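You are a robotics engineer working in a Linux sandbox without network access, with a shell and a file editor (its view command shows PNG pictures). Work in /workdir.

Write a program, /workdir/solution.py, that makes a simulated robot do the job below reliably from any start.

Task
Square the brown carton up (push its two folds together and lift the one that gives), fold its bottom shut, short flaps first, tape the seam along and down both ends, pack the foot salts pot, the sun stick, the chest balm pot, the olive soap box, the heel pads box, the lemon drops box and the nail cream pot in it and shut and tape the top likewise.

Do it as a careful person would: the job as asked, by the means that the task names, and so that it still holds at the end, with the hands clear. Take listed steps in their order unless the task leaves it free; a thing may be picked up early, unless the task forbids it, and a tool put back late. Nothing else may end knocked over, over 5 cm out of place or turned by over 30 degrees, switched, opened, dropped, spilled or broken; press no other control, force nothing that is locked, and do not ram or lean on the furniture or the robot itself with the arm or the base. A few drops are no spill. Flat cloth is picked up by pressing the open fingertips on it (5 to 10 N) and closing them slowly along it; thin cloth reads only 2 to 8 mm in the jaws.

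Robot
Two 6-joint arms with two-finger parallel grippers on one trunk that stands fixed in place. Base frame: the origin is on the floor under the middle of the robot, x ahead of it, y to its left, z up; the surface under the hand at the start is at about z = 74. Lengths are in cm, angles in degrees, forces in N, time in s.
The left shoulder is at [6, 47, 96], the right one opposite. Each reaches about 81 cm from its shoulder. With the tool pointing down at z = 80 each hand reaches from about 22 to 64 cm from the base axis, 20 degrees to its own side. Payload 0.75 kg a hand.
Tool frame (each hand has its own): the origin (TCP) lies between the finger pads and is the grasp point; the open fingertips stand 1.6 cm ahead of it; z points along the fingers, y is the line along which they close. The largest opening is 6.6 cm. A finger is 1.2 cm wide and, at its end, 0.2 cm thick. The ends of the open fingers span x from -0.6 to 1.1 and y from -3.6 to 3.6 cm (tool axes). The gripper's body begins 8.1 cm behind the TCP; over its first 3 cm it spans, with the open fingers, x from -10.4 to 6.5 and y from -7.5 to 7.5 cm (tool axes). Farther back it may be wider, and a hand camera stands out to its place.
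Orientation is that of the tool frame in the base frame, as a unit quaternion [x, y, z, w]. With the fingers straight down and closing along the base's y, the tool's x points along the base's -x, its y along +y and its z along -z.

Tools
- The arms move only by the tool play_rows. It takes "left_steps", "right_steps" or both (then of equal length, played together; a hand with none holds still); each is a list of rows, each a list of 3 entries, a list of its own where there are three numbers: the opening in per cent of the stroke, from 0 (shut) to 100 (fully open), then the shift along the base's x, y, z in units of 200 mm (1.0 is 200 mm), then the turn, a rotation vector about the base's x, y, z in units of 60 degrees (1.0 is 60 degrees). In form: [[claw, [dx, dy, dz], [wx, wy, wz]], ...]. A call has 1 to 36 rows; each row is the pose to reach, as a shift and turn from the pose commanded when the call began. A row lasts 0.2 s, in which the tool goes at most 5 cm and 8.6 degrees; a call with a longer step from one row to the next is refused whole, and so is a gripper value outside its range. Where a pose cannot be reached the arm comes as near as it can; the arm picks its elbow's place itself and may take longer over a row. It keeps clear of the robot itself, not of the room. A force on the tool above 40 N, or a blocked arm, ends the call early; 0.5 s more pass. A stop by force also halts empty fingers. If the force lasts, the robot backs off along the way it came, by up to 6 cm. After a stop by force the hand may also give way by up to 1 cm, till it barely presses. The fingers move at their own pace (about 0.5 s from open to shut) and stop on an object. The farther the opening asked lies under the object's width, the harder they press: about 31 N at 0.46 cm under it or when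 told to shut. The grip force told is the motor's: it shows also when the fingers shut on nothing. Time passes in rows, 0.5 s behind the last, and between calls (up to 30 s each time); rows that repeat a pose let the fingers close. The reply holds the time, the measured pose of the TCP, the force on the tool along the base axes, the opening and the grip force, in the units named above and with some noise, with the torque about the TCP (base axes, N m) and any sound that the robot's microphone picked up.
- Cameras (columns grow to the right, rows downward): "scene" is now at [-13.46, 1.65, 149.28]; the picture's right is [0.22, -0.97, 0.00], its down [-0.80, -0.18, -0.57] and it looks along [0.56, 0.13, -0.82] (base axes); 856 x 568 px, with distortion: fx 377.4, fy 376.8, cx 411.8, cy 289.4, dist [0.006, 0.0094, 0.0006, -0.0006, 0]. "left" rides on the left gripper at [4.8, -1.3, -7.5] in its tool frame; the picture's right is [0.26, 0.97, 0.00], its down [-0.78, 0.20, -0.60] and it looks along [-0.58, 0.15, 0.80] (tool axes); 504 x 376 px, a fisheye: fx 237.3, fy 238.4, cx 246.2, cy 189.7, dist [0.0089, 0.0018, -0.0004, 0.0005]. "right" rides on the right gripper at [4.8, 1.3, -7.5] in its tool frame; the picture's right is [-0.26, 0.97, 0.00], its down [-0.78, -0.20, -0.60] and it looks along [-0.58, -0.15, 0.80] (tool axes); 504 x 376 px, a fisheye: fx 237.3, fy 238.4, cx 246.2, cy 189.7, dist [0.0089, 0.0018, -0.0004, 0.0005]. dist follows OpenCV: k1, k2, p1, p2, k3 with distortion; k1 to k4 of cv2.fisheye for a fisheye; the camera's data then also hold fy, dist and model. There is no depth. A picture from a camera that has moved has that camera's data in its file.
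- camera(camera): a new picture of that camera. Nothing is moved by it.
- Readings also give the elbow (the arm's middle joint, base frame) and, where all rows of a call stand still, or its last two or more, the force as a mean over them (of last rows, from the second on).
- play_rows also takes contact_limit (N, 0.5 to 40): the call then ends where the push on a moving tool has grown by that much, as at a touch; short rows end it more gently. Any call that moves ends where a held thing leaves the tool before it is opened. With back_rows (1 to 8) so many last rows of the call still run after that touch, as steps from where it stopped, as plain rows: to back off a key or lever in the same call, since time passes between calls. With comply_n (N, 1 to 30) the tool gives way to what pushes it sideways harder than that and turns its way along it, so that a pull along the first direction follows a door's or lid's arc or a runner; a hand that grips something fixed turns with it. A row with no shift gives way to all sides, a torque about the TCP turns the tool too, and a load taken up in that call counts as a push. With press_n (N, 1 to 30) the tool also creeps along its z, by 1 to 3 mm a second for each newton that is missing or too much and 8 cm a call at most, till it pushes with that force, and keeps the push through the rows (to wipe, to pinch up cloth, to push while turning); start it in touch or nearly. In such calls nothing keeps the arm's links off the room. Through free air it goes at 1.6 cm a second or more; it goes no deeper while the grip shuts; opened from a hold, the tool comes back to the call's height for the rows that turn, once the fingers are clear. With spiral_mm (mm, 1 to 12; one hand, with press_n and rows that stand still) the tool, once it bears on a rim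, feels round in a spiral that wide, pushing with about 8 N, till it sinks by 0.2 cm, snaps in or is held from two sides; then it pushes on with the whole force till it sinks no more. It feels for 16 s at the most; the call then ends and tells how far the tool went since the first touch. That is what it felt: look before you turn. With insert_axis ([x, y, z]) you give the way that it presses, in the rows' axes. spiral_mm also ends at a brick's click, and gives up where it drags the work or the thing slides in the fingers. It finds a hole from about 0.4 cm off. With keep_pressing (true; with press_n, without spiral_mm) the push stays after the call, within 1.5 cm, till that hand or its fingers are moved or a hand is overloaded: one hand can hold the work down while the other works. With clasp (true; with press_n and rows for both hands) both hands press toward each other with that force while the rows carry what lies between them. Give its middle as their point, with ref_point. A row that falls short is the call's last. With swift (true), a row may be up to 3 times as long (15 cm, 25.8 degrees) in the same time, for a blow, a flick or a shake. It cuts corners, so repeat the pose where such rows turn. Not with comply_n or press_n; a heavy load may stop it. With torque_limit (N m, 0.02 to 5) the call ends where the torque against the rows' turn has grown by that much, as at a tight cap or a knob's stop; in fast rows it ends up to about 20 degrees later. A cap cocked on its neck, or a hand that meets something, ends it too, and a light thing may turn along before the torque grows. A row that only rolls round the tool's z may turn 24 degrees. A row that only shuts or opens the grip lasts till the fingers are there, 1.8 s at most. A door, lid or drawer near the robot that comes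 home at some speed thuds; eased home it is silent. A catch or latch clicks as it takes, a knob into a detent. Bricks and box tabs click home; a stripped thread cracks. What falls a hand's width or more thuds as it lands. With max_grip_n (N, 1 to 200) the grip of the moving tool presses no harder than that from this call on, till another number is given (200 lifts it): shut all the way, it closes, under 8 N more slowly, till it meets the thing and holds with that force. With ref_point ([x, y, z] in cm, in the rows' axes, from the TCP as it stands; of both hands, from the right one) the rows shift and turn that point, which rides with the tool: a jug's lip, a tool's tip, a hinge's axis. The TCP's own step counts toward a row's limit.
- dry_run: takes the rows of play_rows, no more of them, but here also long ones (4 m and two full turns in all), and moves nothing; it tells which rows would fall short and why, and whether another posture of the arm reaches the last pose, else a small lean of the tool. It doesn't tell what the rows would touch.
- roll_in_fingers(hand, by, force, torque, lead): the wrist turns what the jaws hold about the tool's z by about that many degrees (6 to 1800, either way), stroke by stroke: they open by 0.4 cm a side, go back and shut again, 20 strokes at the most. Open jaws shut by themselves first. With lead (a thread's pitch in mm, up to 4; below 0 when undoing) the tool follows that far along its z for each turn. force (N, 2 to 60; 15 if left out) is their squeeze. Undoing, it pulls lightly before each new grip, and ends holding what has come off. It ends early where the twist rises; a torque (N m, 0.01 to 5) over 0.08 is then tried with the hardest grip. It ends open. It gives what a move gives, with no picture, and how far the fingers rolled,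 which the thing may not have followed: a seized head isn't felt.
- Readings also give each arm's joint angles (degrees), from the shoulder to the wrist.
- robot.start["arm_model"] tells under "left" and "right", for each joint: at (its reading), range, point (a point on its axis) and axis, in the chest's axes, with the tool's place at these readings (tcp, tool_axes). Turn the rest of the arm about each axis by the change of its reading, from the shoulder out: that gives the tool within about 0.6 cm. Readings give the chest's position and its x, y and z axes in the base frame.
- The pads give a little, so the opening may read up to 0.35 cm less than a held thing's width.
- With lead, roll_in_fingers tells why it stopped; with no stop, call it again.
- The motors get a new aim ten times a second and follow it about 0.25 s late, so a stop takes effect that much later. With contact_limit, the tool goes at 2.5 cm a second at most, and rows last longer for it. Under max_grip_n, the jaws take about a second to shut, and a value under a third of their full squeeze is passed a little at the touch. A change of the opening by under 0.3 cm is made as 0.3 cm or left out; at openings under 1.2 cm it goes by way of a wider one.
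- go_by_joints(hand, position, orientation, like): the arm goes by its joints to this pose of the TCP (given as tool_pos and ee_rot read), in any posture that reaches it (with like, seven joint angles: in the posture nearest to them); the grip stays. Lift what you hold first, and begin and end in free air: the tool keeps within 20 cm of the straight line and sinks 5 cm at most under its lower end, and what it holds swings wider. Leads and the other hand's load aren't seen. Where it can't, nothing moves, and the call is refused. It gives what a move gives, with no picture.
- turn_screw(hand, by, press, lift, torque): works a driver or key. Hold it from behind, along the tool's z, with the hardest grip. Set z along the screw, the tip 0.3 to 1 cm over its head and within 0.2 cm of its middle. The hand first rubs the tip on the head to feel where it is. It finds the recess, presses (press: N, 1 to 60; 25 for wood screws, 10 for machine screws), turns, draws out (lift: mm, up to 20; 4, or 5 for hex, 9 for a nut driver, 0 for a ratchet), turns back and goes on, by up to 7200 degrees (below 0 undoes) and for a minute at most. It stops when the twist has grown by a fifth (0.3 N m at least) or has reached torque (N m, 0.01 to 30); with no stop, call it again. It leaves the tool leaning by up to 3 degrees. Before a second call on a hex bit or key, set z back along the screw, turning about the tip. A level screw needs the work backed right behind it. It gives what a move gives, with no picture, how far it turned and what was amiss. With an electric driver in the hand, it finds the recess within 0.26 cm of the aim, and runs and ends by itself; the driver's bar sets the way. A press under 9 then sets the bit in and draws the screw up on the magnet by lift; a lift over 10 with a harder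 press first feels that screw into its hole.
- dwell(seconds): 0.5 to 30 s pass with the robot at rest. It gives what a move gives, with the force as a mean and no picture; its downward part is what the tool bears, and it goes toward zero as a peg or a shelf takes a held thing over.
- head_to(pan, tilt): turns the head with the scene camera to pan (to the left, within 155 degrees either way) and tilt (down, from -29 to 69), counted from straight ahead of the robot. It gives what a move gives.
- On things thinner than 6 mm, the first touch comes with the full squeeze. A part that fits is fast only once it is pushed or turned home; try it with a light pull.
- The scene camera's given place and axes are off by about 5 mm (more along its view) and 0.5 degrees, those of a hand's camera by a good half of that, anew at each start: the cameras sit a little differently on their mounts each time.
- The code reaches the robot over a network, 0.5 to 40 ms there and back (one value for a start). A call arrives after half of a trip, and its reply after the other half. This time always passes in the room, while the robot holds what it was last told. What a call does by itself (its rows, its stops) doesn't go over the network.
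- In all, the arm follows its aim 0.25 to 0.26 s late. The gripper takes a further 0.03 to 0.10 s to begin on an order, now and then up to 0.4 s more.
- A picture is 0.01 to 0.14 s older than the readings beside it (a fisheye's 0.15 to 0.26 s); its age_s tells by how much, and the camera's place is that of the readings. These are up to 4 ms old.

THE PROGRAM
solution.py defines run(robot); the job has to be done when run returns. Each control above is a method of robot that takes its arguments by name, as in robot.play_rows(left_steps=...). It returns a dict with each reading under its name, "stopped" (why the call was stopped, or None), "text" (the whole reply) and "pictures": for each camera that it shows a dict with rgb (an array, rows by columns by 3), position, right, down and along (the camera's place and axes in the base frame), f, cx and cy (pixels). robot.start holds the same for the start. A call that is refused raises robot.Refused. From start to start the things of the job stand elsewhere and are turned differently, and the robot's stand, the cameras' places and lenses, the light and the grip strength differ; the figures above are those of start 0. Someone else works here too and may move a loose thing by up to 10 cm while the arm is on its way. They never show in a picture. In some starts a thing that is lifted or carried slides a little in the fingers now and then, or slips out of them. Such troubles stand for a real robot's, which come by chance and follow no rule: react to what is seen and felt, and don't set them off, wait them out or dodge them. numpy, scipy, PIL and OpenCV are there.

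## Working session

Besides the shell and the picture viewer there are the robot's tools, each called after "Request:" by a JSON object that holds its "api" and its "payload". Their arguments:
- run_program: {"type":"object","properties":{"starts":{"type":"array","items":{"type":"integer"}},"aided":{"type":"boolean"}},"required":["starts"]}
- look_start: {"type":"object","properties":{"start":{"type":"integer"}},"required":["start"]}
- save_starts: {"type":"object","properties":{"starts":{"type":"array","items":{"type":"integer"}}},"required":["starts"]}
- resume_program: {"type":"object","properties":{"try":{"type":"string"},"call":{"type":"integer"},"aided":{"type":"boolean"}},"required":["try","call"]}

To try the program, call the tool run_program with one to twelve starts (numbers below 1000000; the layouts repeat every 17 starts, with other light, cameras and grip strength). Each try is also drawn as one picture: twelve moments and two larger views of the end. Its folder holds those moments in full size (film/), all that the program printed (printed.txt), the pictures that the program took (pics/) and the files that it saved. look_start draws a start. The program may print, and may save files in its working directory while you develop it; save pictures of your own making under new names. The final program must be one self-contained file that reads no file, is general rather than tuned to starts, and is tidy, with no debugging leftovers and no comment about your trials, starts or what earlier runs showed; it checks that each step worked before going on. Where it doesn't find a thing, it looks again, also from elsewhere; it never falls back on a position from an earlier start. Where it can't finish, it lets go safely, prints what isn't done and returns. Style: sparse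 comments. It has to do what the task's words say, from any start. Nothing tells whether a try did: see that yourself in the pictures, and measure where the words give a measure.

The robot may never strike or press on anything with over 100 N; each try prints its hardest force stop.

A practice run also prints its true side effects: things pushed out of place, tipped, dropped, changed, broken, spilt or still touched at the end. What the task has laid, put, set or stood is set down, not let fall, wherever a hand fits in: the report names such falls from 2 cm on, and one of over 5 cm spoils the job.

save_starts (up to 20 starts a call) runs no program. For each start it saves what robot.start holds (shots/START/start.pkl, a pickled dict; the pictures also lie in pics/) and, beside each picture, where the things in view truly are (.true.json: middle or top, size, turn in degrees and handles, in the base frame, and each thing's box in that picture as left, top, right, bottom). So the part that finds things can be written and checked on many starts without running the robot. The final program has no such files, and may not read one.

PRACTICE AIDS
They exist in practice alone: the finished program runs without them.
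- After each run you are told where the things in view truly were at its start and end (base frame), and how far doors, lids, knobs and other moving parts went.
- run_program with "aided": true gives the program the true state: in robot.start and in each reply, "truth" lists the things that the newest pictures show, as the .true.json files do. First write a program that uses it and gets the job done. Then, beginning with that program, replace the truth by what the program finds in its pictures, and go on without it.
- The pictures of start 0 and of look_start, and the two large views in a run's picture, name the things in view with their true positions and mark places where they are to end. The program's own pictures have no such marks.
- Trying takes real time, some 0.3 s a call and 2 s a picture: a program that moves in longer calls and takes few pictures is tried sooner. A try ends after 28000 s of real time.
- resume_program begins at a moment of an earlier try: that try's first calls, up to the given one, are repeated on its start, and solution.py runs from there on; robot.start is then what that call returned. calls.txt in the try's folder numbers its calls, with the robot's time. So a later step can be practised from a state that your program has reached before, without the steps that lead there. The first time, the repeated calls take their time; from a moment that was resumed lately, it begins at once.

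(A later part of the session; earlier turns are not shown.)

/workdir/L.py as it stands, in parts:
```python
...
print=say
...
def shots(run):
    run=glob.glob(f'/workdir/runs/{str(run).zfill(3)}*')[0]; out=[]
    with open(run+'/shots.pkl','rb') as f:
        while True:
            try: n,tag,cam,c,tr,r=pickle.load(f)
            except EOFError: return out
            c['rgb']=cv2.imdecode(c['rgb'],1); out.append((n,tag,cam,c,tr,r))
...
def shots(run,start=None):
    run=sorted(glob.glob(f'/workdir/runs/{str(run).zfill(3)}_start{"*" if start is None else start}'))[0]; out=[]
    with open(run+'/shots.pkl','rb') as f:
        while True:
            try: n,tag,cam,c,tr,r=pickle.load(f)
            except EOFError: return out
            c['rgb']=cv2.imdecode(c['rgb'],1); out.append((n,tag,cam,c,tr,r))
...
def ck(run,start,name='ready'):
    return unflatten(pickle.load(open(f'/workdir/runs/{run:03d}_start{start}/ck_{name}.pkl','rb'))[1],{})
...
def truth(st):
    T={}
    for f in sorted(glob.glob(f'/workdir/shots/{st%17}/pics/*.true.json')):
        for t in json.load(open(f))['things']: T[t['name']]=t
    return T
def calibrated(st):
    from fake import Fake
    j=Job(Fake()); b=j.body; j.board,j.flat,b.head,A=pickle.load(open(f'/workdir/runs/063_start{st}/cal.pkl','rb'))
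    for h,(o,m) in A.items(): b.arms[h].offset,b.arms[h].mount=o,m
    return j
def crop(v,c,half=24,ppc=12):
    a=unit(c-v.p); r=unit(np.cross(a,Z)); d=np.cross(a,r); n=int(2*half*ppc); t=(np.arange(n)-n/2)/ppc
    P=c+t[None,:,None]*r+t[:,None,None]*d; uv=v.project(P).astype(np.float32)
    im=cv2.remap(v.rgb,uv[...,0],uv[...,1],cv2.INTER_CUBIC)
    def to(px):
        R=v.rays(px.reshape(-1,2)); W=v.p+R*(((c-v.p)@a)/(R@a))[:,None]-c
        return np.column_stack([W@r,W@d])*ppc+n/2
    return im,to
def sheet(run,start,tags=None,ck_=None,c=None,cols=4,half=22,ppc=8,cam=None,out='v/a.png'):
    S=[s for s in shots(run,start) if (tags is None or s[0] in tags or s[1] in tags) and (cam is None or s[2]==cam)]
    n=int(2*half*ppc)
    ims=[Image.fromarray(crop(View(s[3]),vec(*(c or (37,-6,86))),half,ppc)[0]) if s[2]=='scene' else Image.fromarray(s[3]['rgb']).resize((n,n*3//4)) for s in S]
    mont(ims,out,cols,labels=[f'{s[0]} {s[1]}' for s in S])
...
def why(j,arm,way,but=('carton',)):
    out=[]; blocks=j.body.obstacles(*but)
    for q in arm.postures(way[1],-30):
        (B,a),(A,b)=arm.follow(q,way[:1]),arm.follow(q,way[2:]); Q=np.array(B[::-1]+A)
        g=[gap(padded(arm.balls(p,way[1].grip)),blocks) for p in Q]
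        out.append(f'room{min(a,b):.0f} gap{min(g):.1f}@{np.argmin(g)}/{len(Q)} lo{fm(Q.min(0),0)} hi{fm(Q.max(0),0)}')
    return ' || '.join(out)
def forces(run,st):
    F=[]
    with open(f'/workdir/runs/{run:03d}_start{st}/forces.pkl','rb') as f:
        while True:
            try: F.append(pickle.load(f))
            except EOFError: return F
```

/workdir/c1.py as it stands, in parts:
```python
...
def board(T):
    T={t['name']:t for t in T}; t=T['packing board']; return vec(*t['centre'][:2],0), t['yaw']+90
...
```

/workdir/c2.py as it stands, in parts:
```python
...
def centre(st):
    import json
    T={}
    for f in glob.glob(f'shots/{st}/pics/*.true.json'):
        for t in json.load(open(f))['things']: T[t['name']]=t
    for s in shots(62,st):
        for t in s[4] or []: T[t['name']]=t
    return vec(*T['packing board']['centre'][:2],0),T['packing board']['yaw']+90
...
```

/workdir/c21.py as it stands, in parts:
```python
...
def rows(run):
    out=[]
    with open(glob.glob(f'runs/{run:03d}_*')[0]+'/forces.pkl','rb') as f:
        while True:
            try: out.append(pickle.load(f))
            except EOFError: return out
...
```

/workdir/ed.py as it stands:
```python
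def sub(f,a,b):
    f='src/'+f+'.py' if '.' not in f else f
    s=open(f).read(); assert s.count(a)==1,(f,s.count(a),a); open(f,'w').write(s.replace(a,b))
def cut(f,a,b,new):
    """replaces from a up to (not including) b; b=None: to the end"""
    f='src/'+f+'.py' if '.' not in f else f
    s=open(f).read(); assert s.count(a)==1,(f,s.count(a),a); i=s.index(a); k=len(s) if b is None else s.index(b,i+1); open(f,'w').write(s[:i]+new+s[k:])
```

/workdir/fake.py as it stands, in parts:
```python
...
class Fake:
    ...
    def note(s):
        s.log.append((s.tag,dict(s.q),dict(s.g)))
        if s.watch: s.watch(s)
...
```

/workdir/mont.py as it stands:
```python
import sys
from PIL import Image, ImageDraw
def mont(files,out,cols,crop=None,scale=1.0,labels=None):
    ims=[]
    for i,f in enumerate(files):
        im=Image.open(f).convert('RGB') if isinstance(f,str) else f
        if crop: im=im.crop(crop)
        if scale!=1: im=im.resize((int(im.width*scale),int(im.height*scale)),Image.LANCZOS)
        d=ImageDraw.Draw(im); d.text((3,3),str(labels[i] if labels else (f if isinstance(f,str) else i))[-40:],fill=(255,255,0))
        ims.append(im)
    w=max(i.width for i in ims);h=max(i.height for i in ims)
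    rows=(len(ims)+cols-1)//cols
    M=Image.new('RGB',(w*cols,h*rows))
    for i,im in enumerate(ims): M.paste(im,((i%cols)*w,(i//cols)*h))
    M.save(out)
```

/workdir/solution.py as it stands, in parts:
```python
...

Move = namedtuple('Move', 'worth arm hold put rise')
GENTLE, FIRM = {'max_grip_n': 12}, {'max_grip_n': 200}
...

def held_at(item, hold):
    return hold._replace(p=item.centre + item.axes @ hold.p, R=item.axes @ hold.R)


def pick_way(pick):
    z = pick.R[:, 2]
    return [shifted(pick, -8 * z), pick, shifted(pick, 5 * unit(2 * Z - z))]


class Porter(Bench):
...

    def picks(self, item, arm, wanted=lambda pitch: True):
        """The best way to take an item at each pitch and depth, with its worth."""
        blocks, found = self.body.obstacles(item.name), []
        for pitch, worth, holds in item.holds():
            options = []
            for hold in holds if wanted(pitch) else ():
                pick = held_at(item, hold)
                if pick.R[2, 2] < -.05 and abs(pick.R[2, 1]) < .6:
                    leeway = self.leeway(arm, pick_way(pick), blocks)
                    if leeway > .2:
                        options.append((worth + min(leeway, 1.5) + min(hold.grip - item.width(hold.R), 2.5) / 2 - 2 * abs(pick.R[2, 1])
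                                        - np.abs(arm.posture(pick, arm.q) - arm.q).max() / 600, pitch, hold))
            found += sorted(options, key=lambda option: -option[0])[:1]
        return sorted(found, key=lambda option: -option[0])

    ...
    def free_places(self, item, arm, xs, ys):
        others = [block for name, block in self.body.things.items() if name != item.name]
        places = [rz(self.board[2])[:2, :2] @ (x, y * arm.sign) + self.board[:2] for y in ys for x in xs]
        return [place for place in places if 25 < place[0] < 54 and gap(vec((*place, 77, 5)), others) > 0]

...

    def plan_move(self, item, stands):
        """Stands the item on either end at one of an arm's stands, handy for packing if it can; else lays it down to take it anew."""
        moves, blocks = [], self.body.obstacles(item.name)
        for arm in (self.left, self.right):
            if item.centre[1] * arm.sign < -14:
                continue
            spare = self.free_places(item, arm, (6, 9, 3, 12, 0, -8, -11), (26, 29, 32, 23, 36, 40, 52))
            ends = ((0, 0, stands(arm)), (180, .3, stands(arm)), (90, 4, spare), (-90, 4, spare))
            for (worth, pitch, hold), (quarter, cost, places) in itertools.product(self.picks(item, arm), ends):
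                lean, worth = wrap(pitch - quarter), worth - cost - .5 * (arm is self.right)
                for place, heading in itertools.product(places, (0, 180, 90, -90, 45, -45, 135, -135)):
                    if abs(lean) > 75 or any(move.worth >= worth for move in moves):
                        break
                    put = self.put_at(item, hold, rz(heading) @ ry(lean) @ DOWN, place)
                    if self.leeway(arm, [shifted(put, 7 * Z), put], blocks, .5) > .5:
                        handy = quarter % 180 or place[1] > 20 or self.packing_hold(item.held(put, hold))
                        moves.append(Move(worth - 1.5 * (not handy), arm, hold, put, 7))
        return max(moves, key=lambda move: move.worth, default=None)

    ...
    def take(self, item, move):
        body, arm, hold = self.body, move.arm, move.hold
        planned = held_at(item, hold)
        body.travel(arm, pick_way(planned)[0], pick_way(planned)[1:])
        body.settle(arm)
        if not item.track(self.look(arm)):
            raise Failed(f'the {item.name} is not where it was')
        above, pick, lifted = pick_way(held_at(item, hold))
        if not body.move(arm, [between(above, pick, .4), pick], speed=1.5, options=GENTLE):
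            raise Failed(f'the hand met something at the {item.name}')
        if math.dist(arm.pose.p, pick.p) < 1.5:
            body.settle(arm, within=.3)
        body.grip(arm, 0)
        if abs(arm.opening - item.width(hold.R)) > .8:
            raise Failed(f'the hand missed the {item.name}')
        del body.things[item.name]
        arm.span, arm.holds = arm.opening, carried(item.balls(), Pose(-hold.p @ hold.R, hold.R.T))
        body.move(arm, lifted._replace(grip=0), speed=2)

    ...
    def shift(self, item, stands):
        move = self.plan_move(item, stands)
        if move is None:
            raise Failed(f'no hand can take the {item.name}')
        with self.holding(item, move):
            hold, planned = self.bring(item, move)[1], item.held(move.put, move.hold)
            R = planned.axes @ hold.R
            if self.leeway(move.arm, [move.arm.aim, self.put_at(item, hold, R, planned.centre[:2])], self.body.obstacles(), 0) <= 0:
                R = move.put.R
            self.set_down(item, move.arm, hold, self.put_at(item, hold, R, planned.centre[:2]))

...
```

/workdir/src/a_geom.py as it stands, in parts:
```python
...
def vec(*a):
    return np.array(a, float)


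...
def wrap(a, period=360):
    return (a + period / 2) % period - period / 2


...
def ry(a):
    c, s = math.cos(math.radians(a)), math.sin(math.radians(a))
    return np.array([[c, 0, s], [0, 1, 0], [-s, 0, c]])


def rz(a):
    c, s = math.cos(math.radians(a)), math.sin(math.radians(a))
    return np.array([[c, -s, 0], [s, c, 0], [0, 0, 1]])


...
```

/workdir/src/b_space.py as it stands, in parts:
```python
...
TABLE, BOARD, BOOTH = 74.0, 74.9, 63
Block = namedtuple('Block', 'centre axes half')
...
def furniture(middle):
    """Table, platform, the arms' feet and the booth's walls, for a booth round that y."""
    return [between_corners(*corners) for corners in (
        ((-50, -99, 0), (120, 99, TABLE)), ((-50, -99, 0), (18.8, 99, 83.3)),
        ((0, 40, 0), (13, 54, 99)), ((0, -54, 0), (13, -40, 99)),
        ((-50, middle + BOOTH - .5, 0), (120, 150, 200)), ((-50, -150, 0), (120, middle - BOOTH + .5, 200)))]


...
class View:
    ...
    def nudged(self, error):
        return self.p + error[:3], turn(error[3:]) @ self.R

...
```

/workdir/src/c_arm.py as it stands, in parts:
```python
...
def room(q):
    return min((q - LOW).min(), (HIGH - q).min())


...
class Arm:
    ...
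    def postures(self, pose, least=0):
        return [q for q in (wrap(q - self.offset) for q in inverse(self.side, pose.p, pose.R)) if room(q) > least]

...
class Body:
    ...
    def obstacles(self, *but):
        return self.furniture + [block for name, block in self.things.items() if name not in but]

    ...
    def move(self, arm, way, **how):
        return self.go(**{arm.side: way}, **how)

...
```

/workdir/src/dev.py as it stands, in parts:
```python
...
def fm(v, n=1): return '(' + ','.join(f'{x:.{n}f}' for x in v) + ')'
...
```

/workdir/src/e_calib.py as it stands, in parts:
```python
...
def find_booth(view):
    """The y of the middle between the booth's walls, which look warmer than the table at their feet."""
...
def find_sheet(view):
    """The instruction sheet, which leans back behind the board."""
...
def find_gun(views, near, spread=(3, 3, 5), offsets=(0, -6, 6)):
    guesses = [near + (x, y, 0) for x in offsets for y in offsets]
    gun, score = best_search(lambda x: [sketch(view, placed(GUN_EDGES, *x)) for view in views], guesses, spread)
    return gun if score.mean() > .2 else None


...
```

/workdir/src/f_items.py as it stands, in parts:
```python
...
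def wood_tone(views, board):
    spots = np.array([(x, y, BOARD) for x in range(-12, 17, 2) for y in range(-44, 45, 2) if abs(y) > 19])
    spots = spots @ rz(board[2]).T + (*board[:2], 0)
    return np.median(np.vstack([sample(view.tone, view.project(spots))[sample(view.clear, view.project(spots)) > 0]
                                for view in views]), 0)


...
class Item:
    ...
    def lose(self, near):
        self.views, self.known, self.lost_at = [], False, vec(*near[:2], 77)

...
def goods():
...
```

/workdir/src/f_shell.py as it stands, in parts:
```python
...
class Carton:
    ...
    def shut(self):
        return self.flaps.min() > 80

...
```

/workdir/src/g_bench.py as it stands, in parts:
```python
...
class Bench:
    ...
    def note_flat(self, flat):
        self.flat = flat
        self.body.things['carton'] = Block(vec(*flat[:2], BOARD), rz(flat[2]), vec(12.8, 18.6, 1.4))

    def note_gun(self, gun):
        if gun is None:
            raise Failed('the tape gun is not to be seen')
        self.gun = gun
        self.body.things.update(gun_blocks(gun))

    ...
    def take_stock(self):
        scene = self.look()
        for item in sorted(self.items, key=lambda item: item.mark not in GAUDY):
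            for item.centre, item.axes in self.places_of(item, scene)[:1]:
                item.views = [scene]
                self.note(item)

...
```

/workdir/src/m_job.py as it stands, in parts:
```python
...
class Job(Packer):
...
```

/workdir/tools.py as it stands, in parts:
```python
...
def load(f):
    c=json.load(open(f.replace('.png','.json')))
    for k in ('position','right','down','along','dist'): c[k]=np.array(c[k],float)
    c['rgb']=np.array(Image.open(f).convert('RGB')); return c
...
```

```bash
cd /workdir; cat > c52.py <<'E'
from L import *
S=shots(104,10)
print([(s[0],s[1],s[2]) for s in S][:24])
ims=[];lab=[]
for s in S:
    t=[t for t in s[4] or [] if t['name']=='heel pads box']
    if s[1]=='inspect' and t and len(ims)<0: pass
for s in S[:40]:
    if s[2]=='scene' and len(ims)<1: ims.append(Image.fromarray(crop(View(s[3]),vec(60,-5,77),20,12)[0])); lab.append(s[0])
    if s[1]=='inspect' and s[2]=='right' and len(ims)<3: ims.append(Image.fromarray(s[3]['rgb'])); lab.append(s[0])
mont(ims,'v/a.png',3,labels=[str(l) for l in lab])
print(truth(10)['heel pads box'])
E
python c52.py
```

```text
[(8, '', 'scene'), (11, '', 'left'), (14, '', 'left'), (17, '', 'left'), (20, '', 'left'), (23, '', 'left'), (26, '', 'left'), (29, '', 'left'), (34, '', 'right'), (37, '', 'right'), (40, '', 'right'), (43, '', 'right'), (46, '', 'right'), (49, '', 'right'), (52, '', 'right'), (55, '', 'scene'), (60, 'inspect', 'left'), (64, 'inspect', 'left'), (73, 'inspect', 'left'), (84, 'inspect', 'right'), (85, 'inspect', 'right'), (88, 'inspect', 'right'), (93, 'inspect', 'right'), (99, 'inspect', 'right')]
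{'name': 'heel pads box', 'centre': [61.7, -5.1, 76.3], 'size': [5.0, 2.8, 7.0], 'yaw': -89.0, 'tilt': 75, 'foot_top_z': [74.0, 78.6], 'box': [428, 210, 446, 240]}
```

View /workdir/v/a.png

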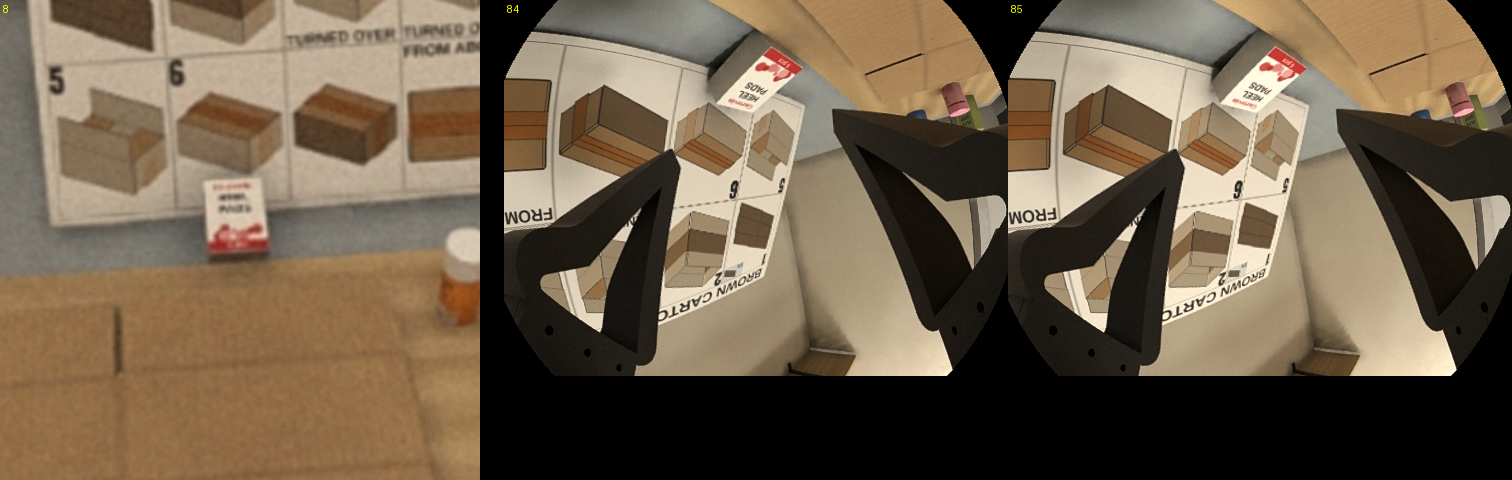

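```bash
cd /workdir; cat c27.py | head -30; ls runs/104_start10 | head -30 | tr '\n' ' '; cat > c53.py <<'E'
from L import *
from fake import Fake
import glob
name=sorted(glob.glob('runs/104_start10/ck_c*'),key=lambda f:int(f.split('_c')[-1][:-4]))
print(name)
j=ck(104,10,name[1].split('ck_')[1][:-4]); it=[i for i in j.items if 'heel' in i.name][0]
print(it.centre,it.axes,j.body.things['sheet'],j.board)
for arm in (j.left,j.right):
    P=j.picks(it,arm); print(arm.side,len(P),[(round(p[0],1),p[1]) for p in P[:8]])
    blocks=j.body.obstacles(it.name); rows=[]
    for pitch,worth,holds in it.holds():
        for hold in holds:
            pick=held_at(it,hold)
            if pick.R[2,2]<-.05 and abs(pick.R[2,1])<.6:
                qs=arm.postures(pick,-30)
                if qs: rows.append((max(room(q) for q in qs),pitch,fm(pick.R[:,2]),fm(pick.R[:,1]),fm(pick.p),why(j,arm,pick_way(pick),(it.name,))))
    print(len(rows))
    for r in sorted(rows,key=lambda r:-r[0])[:6]: print(*r[1:5],r[5][:130])
E
python c53.py
```

```text
from fake import *
def offline(run,st,name):
    j=ck(run,st,name); f=Fake({h:a.joints for h,a in j.body.arms.items()}); j.body.robot=f; j.dev=lambda *a:None; return j
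if __name__=='__main__':
    j=offline(85,2,'pack0'); it=j.items[6]
    stands = [vec(max(26, j.board[0] - 13) + x, y) for x, y in ((0, 9), (0, 11), (2, 11), (0, 7))]
    m=j.plan_storing(it,stands,j.packing_hold); print(m.worth,m.put.p,m.put.R.round(2),m.hold.p)
    a=m.arm; print(why(j,a,[shifted(m.put,7*Z),m.put],(it.name,))); print(why(j,a,pick_way(held_at(it,m.hold)),(it.name,)))
    for n,b in j.body.things.items(): print(n,fm(b.centre),round(gap(a.balls(a.postures(shifted(m.put,7*Z))[0]),[b]),1))
    print(j.board)
calls.txt ck_c105.pkl ck_c126.pkl ck_c145.pkl ck_c164.pkl ck_c184.pkl ck_c187.pkl ck_c196.pkl ck_c211.pkl ck_c214.pkl ck_c223.pkl ck_c240.pkl ck_c243.pkl ck_c252.pkl ck_c282.pkl ck_c285.pkl ck_c78.pkl ck_c85.pkl ck_s1.pkl film film.png forces.pkl log.txt pics printed.txt shots.pkl solution.py ['runs/104_start10/ck_c78.pkl', 'runs/104_start10/ck_c85.pkl', 'runs/104_start10/ck_c105.pkl', 'runs/104_start10/ck_c126.pkl', 'runs/104_start10/ck_c145.pkl', 'runs/104_start10/ck_c164.pkl', 'runs/104_start10/ck_c184.pkl', 'runs/104_start10/ck_c187.pkl', 'runs/104_start10/ck_c196.pkl', 'runs/104_start10/ck_c211.pkl', 'runs/104_start10/ck_c214.pkl', 'runs/104_start10/ck_c223.pkl', 'runs/104_start10/ck_c240.pkl', 'runs/104_start10/ck_c243.pkl', 'runs/104_start10/ck_c252.pkl', 'runs/104_start10/ck_c282.pkl', 'runs/104_start10/ck_c285.pkl']
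[62.88 -4.54 76.48] [[-0.01 -0.29  0.96]
 [ 1.   -0.08 -0.02]
 [ 0.09  0.95  0.29]] Block(centre=array([73.62, -9.22, 87.37]), axes=array([[ 0.87, -0.06,  0.49],
       [ 0.05,  1.  ,  0.03],
       [-0.49,  0.  ,  0.87]]), half=array([ 0.2, 21. , 15. ])) [42.01  1.48  1.86]
left 0 []
0
right 0 []
44
120 (0.7,0.1,-0.7) (0.0,-1.0,-0.1) (59.7,-4.6,76.7) room5 gap-1.0@3/7 lo(45,49,51,-55,40,-99) hi(49,65,72,-48,42,-88) || room5 gap-1.0@3/7 lo(45,49,51,125,-37,81) hi(49,65,72,132,-35
-120 (0.7,0.1,-0.7) (-0.0,1.0,0.1) (59.7,-4.6,76.7) room5 gap-0.2@3/7 lo(45,49,51,-55,40,81) hi(49,65,72,-48,42,92) || room5 gap-0.2@3/7 lo(45,49,51,125,-37,-99) hi(49,65,72,132,-35,
-120 (0.7,0.1,-0.7) (-0.0,1.0,0.1) (60.5,-4.6,76.9) room4 gap0.1@3/7 lo(44,50,49,-54,40,78) hi(48,66,70,-47,42,90) || room4 gap0.1@3/7 lo(44,50,49,126,-38,-102) hi(48,66,70,133,-35,-
120 (0.7,0.1,-0.7) (0.0,-1.0,-0.1) (60.5,-4.6,76.9) room4 gap-0.8@3/7 lo(44,50,49,-54,40,-102) hi(48,66,70,-47,42,-90) || room4 gap-0.8@3/7 lo(44,50,49,126,-38,78) hi(48,66,70,133,-3
-135 (0.9,0.0,-0.5) (-0.0,1.0,0.1) (59.5,-4.6,76.4) room4 gap-3.0@3/7 lo(48,53,58,-88,42,114) hi(53,66,79,-81,46,126) || room4 gap-3.0@3/7 lo(48,53,58,92,-41,-66) hi(53,66,79,99,-37,
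135 (0.9,0.0,-0.5) (0.0,-1.0,-0.1) (59.5,-4.6,76.4) room4 gap-4.4@3/7 lo(48,53,58,-88,42,-66) hi(53,66,79,-81,46,-54) || room4 gap-4.4@3/7 lo(48,53,58,92,-41,114) hi(53,66,79,99,-37,
```

```bash
cd /workdir; cat fake.py; cat > c54.py <<'E'
from L import *
for st in range(17):
    T=truth(st); b=T['packing board']['centre']
    print(st,b[:2],*[f"{n[:4]}{fm(t['centre'])}t{t.get('tilt')}y{t['yaw']:.0f}" for n,t in T.items() if any(n==i.name for i in goods()) and (t.get('tilt',0)>2 or t['centre'][0]>60)])
E
python c54.py; grep -l 'plan_move\|plan_storing' c*.py
```

```text
from L import *
class Fake:
    Refused=RuntimeError
    def __init__(s,q=None):
        s.q=q or {'left':vec(37.1,11.8,83.7,0,85.5,36.9),'right':vec(53.9,25.9,67.8,0,87.3,53.7)}; s.g=dict(left=6.59,right=6.59); s.t=0; s.log=[]; s.calls=0; s.tag=''; s.watch=None; s.start=s.reply()
    def reply(s):
        s.calls+=1; r={'stopped':None}
        for h in SIDE: r[h+'_joint angles']=np.insert(s.q[h],2,0); r[h+'_opening']=max(.3,s.g[h])
        return r
    def note(s):
        s.log.append((s.tag,dict(s.q),dict(s.g)))
        if s.watch: s.watch(s)
    def play_rows(s,left_steps=None,right_steps=None,**o):
        W={h:w for h,w in (('left',left_steps),('right',right_steps)) if w}; P={h:forward(h,s.q[h]) for h in W}
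        for i in range(len(list(W.values())[0])):
            for h,w in W.items():
                g,d,r=w[i]; Q=[wrap(q) for q in inverse(h,P[h][0]+20*vec(*d),turn(60*vec(*r))@P[h][1])]
                q=min(Q,key=lambda q:np.abs(q-s.q[h]).max())
                if room(q)<-.5 and q[2]>14 or np.abs(q-s.q[h]).max()>40 or q[4]*s.q[h][4]<0: print('BAD',s.tag,h,fm(s.q[h],0),fm(q,0))
                s.q[h]=q; s.g[h]=g*STROKE/100
            s.t+=.2; s.note()
        s.t+=.5; return s.reply()
    def go_by_joints(s,hand,position,orientation,like):
        q=np.delete(like,2)
        for x in np.linspace(s.q[hand],q,6): s.q[hand]=x; s.note()
        s.t+=1.5; return s.reply()
    def head_to(s,**a): return s.reply()
    def dwell(s,seconds): s.t+=seconds; return s.reply()
0 [42.1, -3.7] sun (66.0,-32.1,75.7)t89y-95
1 [37.5, -1.5] ches(62.3,28.5,76.1)t0y-100 heel(65.8,-28.4,77.5)t0y111
2 [37.5, -6.5] foot(58.5,2.2,77.9)t55y83 heel(57.8,-24.8,77.2)t52y-108
3 [40.8, -6.1] foot(63.8,16.5,77.7)t0y-75
4 [42.5, -1.5] sun (62.8,-23.2,77.9)t0y92 ches(60.6,33.2,76.8)t19y-178
5 [41.5, 3.0]
6 [41.6, -0.3] sun (65.7,-12.4,75.7)t89y92
7 [40.7, -6.9] sun (70.4,-29.2,77.9)t0y131
8 [41.2, -1.3] foot(64.7,23.3,77.7)t0y23 heel(66.7,-36.7,77.5)t0y65
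9 [42.5, -5.3] foot(65.2,18.2,76.2)t89y-88 sun (66.9,-30.4,75.8)t89y-87
10 [41.3, 1.1] foot(70.1,21.8,77.7)t0y72 heel(61.7,-5.1,76.3)t75y-89
11 [36.2, -3.0] foot(65.3,24.2,77.7)t0y-146 heel(59.6,-22.9,75.4)t90y88
12 [36.7, -3.4]
13 [37.1, -2.4] sun (57.5,-7.2,76.8)t71y-108 heel(68.1,-26.4,77.5)t0y-40
14 [42.5, -6.5] foot(66.0,24.2,76.3)t89y-97 sun (62.6,-26.8,77.9)t0y-169
15 [41.9, 1.3]
16 [42.5, -6.5] foot(64.9,20.9,76.2)t89y83 sun (65.3,-14.8,75.7)t89y-92
c14.py
c27.py
```

```bash
cd /workdir; cat > c55.py <<'E'
from L import *
from fake import Fake
import sys
def setup(st):
    j=calibrated(st); b=j.body; S=shots(63,st); sc=[s for s in S if s[2]=='scene'][0]; v=View(sc[3]); v.p,v.R=v.nudged(b.head)
    b.wood['scene']=wood_tone([v],j.board); board = Block(vec(*j.board[:2], TABLE), rz(j.board[2]), vec(17, 47, BOARD - TABLE))
    b.furniture=[board,*furniture(find_booth(v))]; b.things={'sheet':find_sheet(v)}; j.note_flat(j.flat); j.note_gun(find_gun([v], j.board + (2, -39, 0)))
    def look(arm=None):
        w=View(sc[3],b.wood['scene']); w.p,w.R=w.nudged(b.head); return w
    b.look=look; j.take_stock(); return j
if __name__=='__main__':
  for st in (0,2,4,6,7,9,10,11,13,14,16):
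    j=setup(st); T=truth(st)
    for it in j.items:
        if it.centre is None: print(st,it.name,'unseen'); continue
        if it.tilt>1 or it.centre[0]>68:
            c=it.centre.copy(); t=vec(*T[it.name]['centre']); out=[]
            for d in ((0,0),(1,0),(1.5,0),(1,1),(1,-1),(-.7,0)):
                it.centre=vec(t[0]+d[0],t[1]+d[1],c[2]); sh=j.body.things['sheet']; j.body.things['sheet']=sh._replace(centre=sh.centre+(d[0]*.6,0,0))
                out.append(sum(len(j.picks(it,a)) for a in (j.left,j.right))); j.body.things['sheet']=sh
            it.centre=c
            print(st,it.name[:5],fm(c-t),f'{it.tilt:.0f}',T[it.name].get('tilt'),out,flush=True)
E
time OMP_NUM_THREADS=1 python c55.py
```

```text
0 sun s (0.5,-0.1,0.0) 90 89 [46, 40, 36, 40, 42, 48]
0 olive (2.4,0.7,-1.9) 86 0 [76, 73, 73, 96, 40, 77]
0 nail  (1.3,0.3,-0.4) 90 0 [106, 109, 111, 109, 109, 104]
2 foot  (-0.5,0.3,0.3) 55 55 [83, 64, 55, 64, 63, 92]
2 heel pads box unseen
2 nail  (-0.3,0.4,-0.4) 90 0 [91, 95, 96, 90, 95, 88]Traceback (most recent call last):
  File "/workdir/c55.py", line 13, in <module>
    j=setup(st); T=truth(st)
  File "/workdir/c55.py", line 5, in setup
    j=calibrated(st); b=j.body; S=shots(63,st); sc=[s for s in S if s[2]=='scene'][0]; v=View(sc[3]); v.p,v.R=v.nudged(b.head)
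  File "/workdir/L.py", line 70, in calibrated
    j=Job(Fake()); b=j.body; j.board,j.flat,b.head,A=pickle.load(open(f'/workdir/runs/063_start{st}/cal.pkl','rb'))
                                                                 ~~~~^^^^^^^^^^^^^^^^^^^^^^^^^^^^^^^^^^^^^^^^^^^^^
FileNotFoundError: [Errno 2] No such file or directory: '/workdir/runs/063_start4/cal.pkl'

real	0m17.834s
user	0m17.314s
sys	0m0.161s
```

```bash
cd /workdir; cat src/e_calib.py | sed -n '/def find_sheet/,$p' | head -40; cat > c55.py <<'E'
from L import *
from fake import Fake
import sys
def setup(st):
    j=Job(Fake()); b=j.body; T=truth(st); v=View(pickle.load(open(f'shots/{st}/start.pkl','rb'))['pictures']['scene'])
    t=T['packing board']; j.board=vec(*t['centre'][:2],t['yaw']+90)
    board = Block(vec(*j.board[:2], TABLE), rz(j.board[2]), vec(17, 47, BOARD - TABLE))
    b.furniture=[board,*furniture(0)]; b.things={'sheet':find_sheet(v)}; j.note_flat(j.board); j.note_gun(j.board + (2, -39, 0))
    for it in j.items:
        t=T[it.name]; it.centre=vec(*t['centre']); tl=t.get('tilt',0); it.known=True
        it.axes=rz(t['yaw']) if tl<2 else rz(wrap(t['yaw']+90,180))@ry(tl)@rz(90); j.note(it)
    return j
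if __name__=='__main__':
  for st in (0,2,4,6,7,9,10,11,13,14,16):
    j=setup(st)
    for it in j.items:
        if it.tilt>1 or it.centre[0]>68:
            c=it.centre.copy(); out=[]
            for d in ((0,0),(1,0),(1.5,0),(1,1),(1,-1),(-.7,0)):
                it.centre=c+(*d,0); sh=j.body.things['sheet']; j.body.things['sheet']=sh._replace(centre=sh.centre+(d[0]*.6,0,0))
                out.append(sum(len(j.picks(it,a)) for a in (j.left,j.right))); j.body.things['sheet']=sh
            it.centre=c
            print(st,it.name[:5],fm(c),f'{it.tilt:.0f}',out,fm(sh.centre),flush=True)
E
time OMP_NUM_THREADS=1 python c55.py
```

```text
def find_sheet(view):
    """The instruction sheet, which leans back behind the board."""
    axes, half = ry(29.4), vec(.2, 21, 15)
    middle = 15 * axes[:, 2] + 74.3 * Z
    a, b, c, d = (middle + axes @ (half * (0, i, k)) for i, k in ((-1, -1), (1, -1), (1, 1), (-1, 1)))
    outline = edges([(a, b, STEP, 12), (b, c, STEP, 9), (c, d, STEP, 12), (d, a, STEP, 9)])
    guesses = [(x, y, 0) for x in (60, 66, 72) for y in range(-20, 21, 8)]
    (x, y, yaw), score = best_search(lambda x: [sketch(view, placed(outline, *x))], guesses, (4, 4, 8), 30)
    if score.mean() < .2:
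        raise Failed('the instruction sheet is not to be seen')
    return Block(rz(yaw) @ middle + (x, y, 0), rz(yaw) @ axes, half)


def ring(x, y, z, radius, count, kind):
    a = (np.arange(count)[:, None] + (0, .5, 1)) * 360 / count
    return Edges(np.stack([x + radius * cos(a), y + radius * sin(a), z + 0 * a], -1), np.full(count, kind))


GUN_EDGES = joined(ring(3.75, .95, 80.3, 5.4, 14, STEP), ring(3.75, .95, 80.3, 3.67, 12, EITHER), edges([
    ((-15.3, -3, 79.3), (-2.7, -3, 79.3), STEP, 6), ((-15.3, -.7, 79.3), (-2.7, -.7, 79.3), STEP, 6),
    ((-15.3, -3, 79.3), (-15.3, -.7, 79.3), STEP, 1), ((-2.7, -3, 79.3), (-2.7, -.7, 79.3), STEP, 1)]))
GUN_PARTS = {'gun handle': ((-15.6, -3.5, 75.5), (-2, -.3, 79.6)), 'gun roll': ((-1.8, -4.6, 75), (9.3, 6.5, 80.5)),
             'gun head': ((8, -6.6, 75), (15.8, 2, 80.6))}


def find_gun(views, near, spread=(3, 3, 5), offsets=(0, -6, 6)):
    guesses = [near + (x, y, 0) for x in offsets for y in offsets]
    gun, score = best_search(lambda x: [sketch(view, placed(GUN_EDGES, *x)) for view in views], guesses, spread)
    return gun if score.mean() > .2 else None


def gun_blocks(gun):
    blocks = {name: between_corners(*corners) for name, corners in GUN_PARTS.items()}
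    return {name: Block(rz(gun[2]) @ b.centre + (*gun[:2], 0), rz(gun[2]), b.half) for name, b in blocks.items()}


def arm_errors(arm, shots, bench):
    """First guess of an arm's joint offsets and camera mount, from where each of its views was truly taken."""
    eyes = []
    for view, joints in shots:
0 sun s (66.0,-32.1,75.7) 89 [48, 42, 40, 42, 44, 47] (73.2,1.3,87.4)
2 foot  (58.5,2.2,77.9) 55 [80, 59, 49, 62, 59, 93] (67.6,-11.0,87.4)
2 heel  (57.8,-24.8,77.2) 52 [53, 47, 38, 48, 44, 58] (67.6,-11.0,87.4)
4 chest (60.6,33.2,76.8) 19 [55, 54, 54, 48, 54, 52] (73.0,4.3,87.4)
6 sun s (65.7,-12.4,75.7) 89 [12, 8, 6, 6, 10, 16] (76.4,-1.9,87.4)
7 sun s (70.4,-29.2,77.9) 0 [0, 0, 0, 0, 0, 0] (64.3,-19.4,87.4)
9 foot  (65.2,18.2,76.2) 89 [38, 32, 30, 34, 32, 40] (77.0,-7.9,87.4)
9 sun s (66.9,-30.4,75.8) 89 [20, 15, 15, 18, 15, 22] (77.0,-7.9,87.4)
10 foot  (70.1,21.8,77.7) 0 [38, 34, 27, 37, 28, 38] (74.3,-9.5,87.4)
10 heel  (61.7,-5.1,76.3) 75 [2, 0, 0, 0, 2, 2] (74.3,-9.5,87.4)
11 heel  (59.6,-22.9,75.4) 90 [36, 35, 35, 43, 30, 36] (70.4,-5.5,87.4)
13 sun s (57.5,-7.2,76.8) 71 [54, 58, 54, 52, 64, 52] (71.6,10.3,87.4)
13 heel  (68.1,-26.4,77.5) 0 [23, 28, 31, 29, 28, 28] (71.6,10.3,87.4)
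14 foot  (66.0,24.2,76.3) 89 [33, 26, 24, 26, 33, 40] (74.8,5.4,87.4)
16 foot  (64.9,20.9,76.2) 89 [31, 28, 27, 27, 28, 35] (76.3,-1.5,87.4)
16 sun s (65.3,-14.8,75.7) 89 [18, 14, 12, 12, 16, 18] (76.3,-1.5,87.4)
real	0m30.757s
user	0m29.551s
sys	0m0.153s
```

```bash
cd /workdir; cat > e.py <<'E'
from ed import *
sub('h_goods',"Move = namedtuple('Move', 'worth arm hold put rise')","Move = namedtuple('Move', 'worth arm hold put rise swing', defaults=(0,))")
sub('h_goods','''def held_at(item, hold):
    return hold._replace(p=item.centre + item.axes @ hold.p, R=item.axes @ hold.R)
''','''def held_at(item, hold, swing=0):
    """The tool's pose for a hold. Fingers that are swung a little aslant turn the item as they shut."""
    return hold._replace(p=item.centre + item.axes @ hold.p, R=rz(swing) @ item.axes @ hold.R)
''')
sub('h_goods',"def picks(self, item, arm, wanted=lambda pitch: True):","def picks(self, item, arm, swing):")
sub('h_goods','''            for hold in holds if wanted(pitch) else ():
                pick = held_at(item, hold)
''','''            for hold in holds:
                pick = held_at(item, hold, swing)
''')
sub('h_goods',"def plan_move(self, item, stands):","def plan_move(self, item, stands, swing):")
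sub('h_goods',"itertools.product(self.picks(item, arm), ends)","itertools.product(self.picks(item, arm, swing), ends)")
sub('h_goods',"arm, hold, put, 7))","arm, hold, put, 7, swing))")
sub('h_goods',"planned = held_at(item, hold)\n        body.travel","planned = held_at(item, hold, move.swing)\n        body.travel")
sub('h_goods',"above, pick, lifted = pick_way(held_at(item, hold))","above, pick, lifted = pick_way(held_at(item, hold, move.swing))")
sub('h_goods','''        move = self.plan_move(item, stands)
        if move is None:
''','''        move = next(filter(None, (self.plan_move(item, stands, swing) for swing in (0, 10, -10, 18, -18))), None)
        if move is None:
            item.lose(item.centre)
''')
E
python e.py; cat > c56.py <<'E'
from c55 import *
j=setup(10); it=j.items[4]; c=it.centre.copy()
for sw in (0,10,-10,18):
    out=[]
    for d in ((0,0),(1,0),(1.5,0),(1,1),(1,-1),(-.7,0)):
        it.centre=c+(*d,0); out.append([p[1] for a in (j.left,j.right) for p in j.picks(it,a,sw)])
    print(sw,out)
j=ck(104,10,'c85'); it=j.items[4]
for sw in (0,10,18):
    m=j.plan_move(it,lambda arm: j.free_places(it, arm, range(13, -17, -2), (42, 51.5)),sw)
    if m: P=held_at(it,m.hold,sw); print(sw,m.worth,m.hold.p,P.R[:,2],m.put.p,m.put.R[:,2],why(j,m.arm,pick_way(P),(it.name,))[:90])
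E
python c56.py
```

```text
0 [[-120, -120], [], [], [], [-120, -120], [-120, -120]]
10 [[-120, -120, -105, 105], [-120, -120], [-120, -120], [-120, -120], [-120, -120, -105, 105], [-120, -105, -120, 105, -105, 105]]
-10 [[], [], [], [], [], []]
18 [[-120, -105, 105, -120, -105, 105], [-120, -120, -105, 105], [-120, -120], [-120, -120], [-120, -105, -105, 105, -120, 105, -105, 105], [-120, -105, 105, -105, -120, 105, -105, 105]]
10 0.33037203652632674 [ 0.    1.26 -2.64] [ 0.5   0.17 -0.85] [ 49.43 -49.77  80.14] [ 0.97  0.   -0.26] room3 gap0.9@3/7 lo(40,49,40,-17,44,-140) hi(42,67,61,-14,49,-135) || room3 gap0.9@3/7 lo(
18 0.8288206979529773 [ 0.    0.58 -2.46] [ 0.48  0.24 -0.85] [ 50.1  -49.77  79.96] [ 0.97  0.   -0.26] room3 gap0.4@3/7 lo(38,49,41,-10,40,-152) hi(40,67,63,-8,46,-149) || room3 gap0.4@3/7 lo(3
```

```bash
cd /workdir; for f in runs/103_start3 runs/104_start{5,7,8,9,11}; do echo $f; grep -h 'swept\|across\|right out\|lowered\|^STOP\|refit' $f/log.txt | sed 's/ C\[.*//; s/a=90 //; s/ r(.*o[0-9.]* / /' | cut -c1-95; done
```

```text
runs/103_start3
523 swept l(0.1,0.0,0.1)o0.0 bb=50 fb=56 lb=88 rb=100
refit (34.7,-11.9,41.2,0.0,51.1,88.0,61.0,95.0)
527 across l(0.0,-0.2,1.6)o0.0 bb=59 fb=58 lb=88 rb=100
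529 right out l(0.1,-0.2,1.5)o0.0 bb=60 fb=59 lb=88 rb=88
532 lowered l(0.3,0.3,-0.1)o0.0 bb=88 fb=88 lb=90 rb=90
runs/104_start5
STOP 241 stopped in row 11 (right hand): the force on the tool passed its limit at 66 N (the re
355 swept l(4.3,2.3,0.2)o0.0 a=88 bb=24 fb=60 lb=89 rb=99
refit (34.5,-13.7,46.6,1.8,47.4,88.0,60.2,95.0)
359 across l(-0.5,-0.3,1.3)o0.0 a=89 bb=61 fb=61 lb=88 rb=99
361 right out l(-0.5,-0.2,1.4)o0.0 a=89 bb=61 fb=61 lb=88 rb=88
364 lowered l(-0.5,-0.0,-0.1)o0.0 a=89 bb=89 fb=89 lb=90 rb=90
785 swept l(0.7,0.2,0.3)o0.0 a=88 bt=62 fb=90 ft=42 lt=88 rb=90 rt=99
refit (41.3,-11.5,45.2,-0.5,43.1,88.0,60.4,95.0)
789 across l(-0.1,-0.4,2.0)o0.1 a=88 bt=62 fb=90 ft=57 lt=88 rt=99
791 right out l(0.0,-0.3,2.0)o0.1 a=88 bt=57 fb=90 ft=57 lt=88 rt=88
794 lowered l(0.3,-0.0,-0.1)o0.0 a=88 bt=89 fb=90 ft=90 lt=90 rt=90
runs/104_start7
337 swept l(3.6,1.8,0.6)o0.0 a=91 bb=34 fb=56 lb=87 rb=99
refit (35.7,-13.1,43.7,-0.8,57.1,88.0,56.8,95.0)
341 across l(0.4,-0.2,3.4)o0.0 a=91 bb=43 fb=56 lb=87 rb=99
343 right out l(0.2,-0.2,3.4)o0.0 a=91 bb=44 fb=40 lb=87 rb=87
STOP 345 stopped in row 3 (left hand): the force on the tool passed its limit at 40 N (the read
346 lowered l(0.0,0.0,0.0)o0.0 bb=46 fb=41 lb=87 rb=86
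STOP 349 stopped in row 3 (left hand): the force on the tool passed its limit at 48 N (the read
350 lowered l(0.0,0.0,0.0)o0.0 bb=46 fb=38 lb=86 rb=86
STOP 352 stopped in row 1 (left hand): the force on the tool passed its limit at 40 N (the read
353 lowered l(0.0,0.0,0.0)o0.0 bb=50 fb=30 lb=87 rb=87
389 swept l(0.2,0.2,0.8)o0.0 a=91 bb=38 fb=59 lb=87 rb=100
refit (34.7,-13.9,41.1,-0.6,40.2,88.0,58.4,95.0)
393 across l(-0.6,-0.3,1.8)o0.0 a=91 bb=58 fb=59 lb=88 rb=100
395 right out l(-0.4,-0.2,1.8)o0.0 a=91 bb=58 fb=59 lb=88 rb=88
398 lowered l(-0.2,0.2,0.0)o0.0 bb=89 fb=89 lb=90 rb=90
467 lowered l(-0.3,-0.0,-0.2)o0.0 bb=90 fb=90 lb=90 rb=90
runs/104_start8
STOP 198 stopped in row 7 (right hand): the force on the tool passed its limit at 50 N (the rea
354 swept l(4.0,2.2,0.2)o0.0 a=91 bb=26 fb=54 lb=86 rb=100
refit (36.1,-12.8,40.6,-1.2,51.6,88.0,53.2,95.0)
358 across l(-0.4,-0.3,1.7)o0.0 a=91 bb=57 fb=55 lb=88 rb=100
360 right out l(-0.3,-0.2,1.6)o0.0 a=91 bb=57 fb=55 lb=88 rb=88
363 lowered l(-0.1,0.2,-0.2)o0.0 a=91 bb=88 fb=88 lb=90 rb=90
runs/104_start9
343 swept l(4.3,2.0,0.2)o0.0 bb=26 fb=64 lb=88 rb=98
refit (34.8,-14.0,44.8,0.3,49.7,88.0,63.9,95.0)
347 across l(-0.5,-0.5,1.7)o0.0 bb=58 fb=64 lb=88 rb=98
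349 right out l(-0.5,-0.4,1.7)o0.0 bb=58 fb=58 lb=88 rb=88
352 lowered l(-0.2,-0.1,-0.2)o0.0 a=89 bb=89 fb=89 lb=90 rb=90
runs/104_start11
344 swept l(3.9,2.0,0.5)o0.0 a=91 bb=29 fb=56 lb=87 rb=99
refit (35.8,-12.9,42.9,-0.6,54.2,88.0,56.5,95.0)
348 across l(0.1,-0.4,2.1)o0.0 a=91 bb=57 fb=57 lb=88 rb=99
350 right out l(-0.0,-0.4,1.8)o0.0 a=91 bb=58 fb=57 lb=88 rb=88
353 lowered l(0.1,-0.0,-0.1)o0.0 bb=89 fb=89 lb=90 rb=90
775 swept l(0.4,0.1,0.6)o0.0 bt=62 fb=90 ft=39 lt=88 rb=90 rt=98
refit (41.9,-11.7,45.6,1.2,41.2,88.0,60.2,95.0)
779 across l(0.1,-0.4,2.3)o0.0 bt=62 fb=90 ft=53 lt=88 rt=98
781 right out l(0.2,-0.5,2.3)o0.0 bt=53 fb=90 ft=53 lt=87 rt=88
STOP 782 stopped in row 3 (left hand): the force on the tool passed its limit at 40 N (the read
783 lowered l(0.0,0.0,0.0)o0.0 bt=47 fb=90 ft=51 lt=87 rt=87
STOP 786 stopped in row 3 (left hand): the force on the tool passed its limit at 40 N (the read
787 lowered l(0.0,0.0,0.0)o0.0 bt=47 fb=90 ft=51 lt=87 rt=87
STOP 790 stopped in row 3 (left hand): the force on the tool passed its limit at 40 N (the read
791 lowered l(0.0,0.0,0.0)o0.0 bt=42 fb=90 ft=49 lt=87 rt=87
```

```bash
cd /workdir; python -c "
from L import *
sheet(104,11,(775,776,779,781,783,787),c=(42,-11,88),cols=3,half=16,ppc=15,cam='scene')"
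```

```text
(no output)
```

View /workdir/v/a.png

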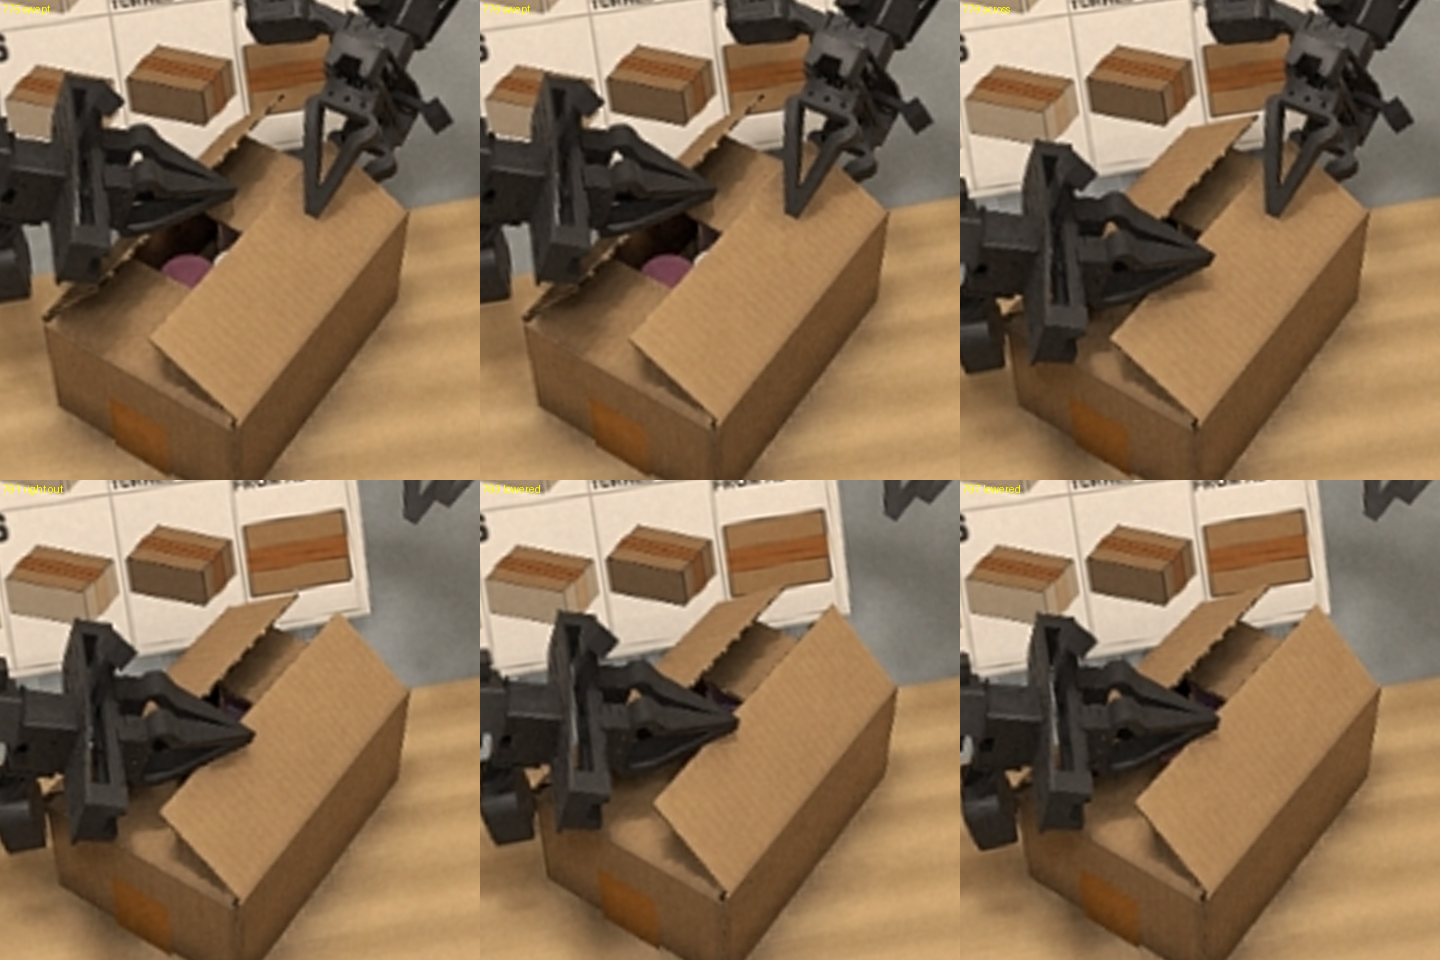

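```bash
cd /workdir; cat > c52.py <<'E'
from L import *
ims=[];lab=[]
for st,ns in ((5,(355,357,359)),(7,(337,339,341))):
    for s in shots(104,st):
        if s[0] in ns:
            ims.append(Image.fromarray(crop(View(s[3]),vec(35,-12,96),18,14)[0]) if s[2]=='scene' else Image.fromarray(s[3]['rgb'])); lab.append(f'{st} {s[0]} {s[1]}')
mont(ims,'v/a.png',3,labels=lab)
for st,a,b in ((5,352,359),(7,334,346)):
    for n,stop,row in forces(104,st):
        if a<=n<=b: print(st,n,*[(h,fm(f,0),fm(e)) for h,q,e,f,t,p in row if h=='left'])
E
python c52.py
```

```text
5 352 ('left', '(8,-6,-1)', '(-0.3,-2.1,-0.5,0.7,0.1,0.0)')
5 353 ('left', '(10,-7,-1)', '(-0.3,-2.0,-0.4,0.6,0.5,-0.1)')
5 354 ('left', '(16,-6,-1)', '(4.1,-2.0,0.4,0.9,0.2,-0.7)')
5 358 ('left', '(0,-3,9)', '(-0.5,0.3,0.3,-0.2,0.1,-0.6)')
7 334 ('left', '(-8,6,0)', '(-0.1,-0.7,-0.6,0.5,-0.2,0.2)')
7 335 ('left', '(6,-4,-4)', '(-0.1,-2.1,-0.6,0.4,-0.3,0.0)')
7 336 ('left', '(16,-8,-1)', '(3.5,-1.9,0.4,0.4,0.4,-0.2)')
7 340 ('left', '(1,1,23)', '(0.2,1.7,1.0,-0.2,0.3,0.5)')
7 342 ('left', '(-1,1,20)', '(0.1,1.7,0.9,-0.6,0.2,0.9)')
7 344 ('left', '(-9,11,29)', '(-0.8,3.2,0.9,-0.4,-0.2,-1.5)')
7 345 ('left', '(0,-0,3)', '(-0.8,4.5,1.8,-2.2,-0.6,-1.0)')
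```

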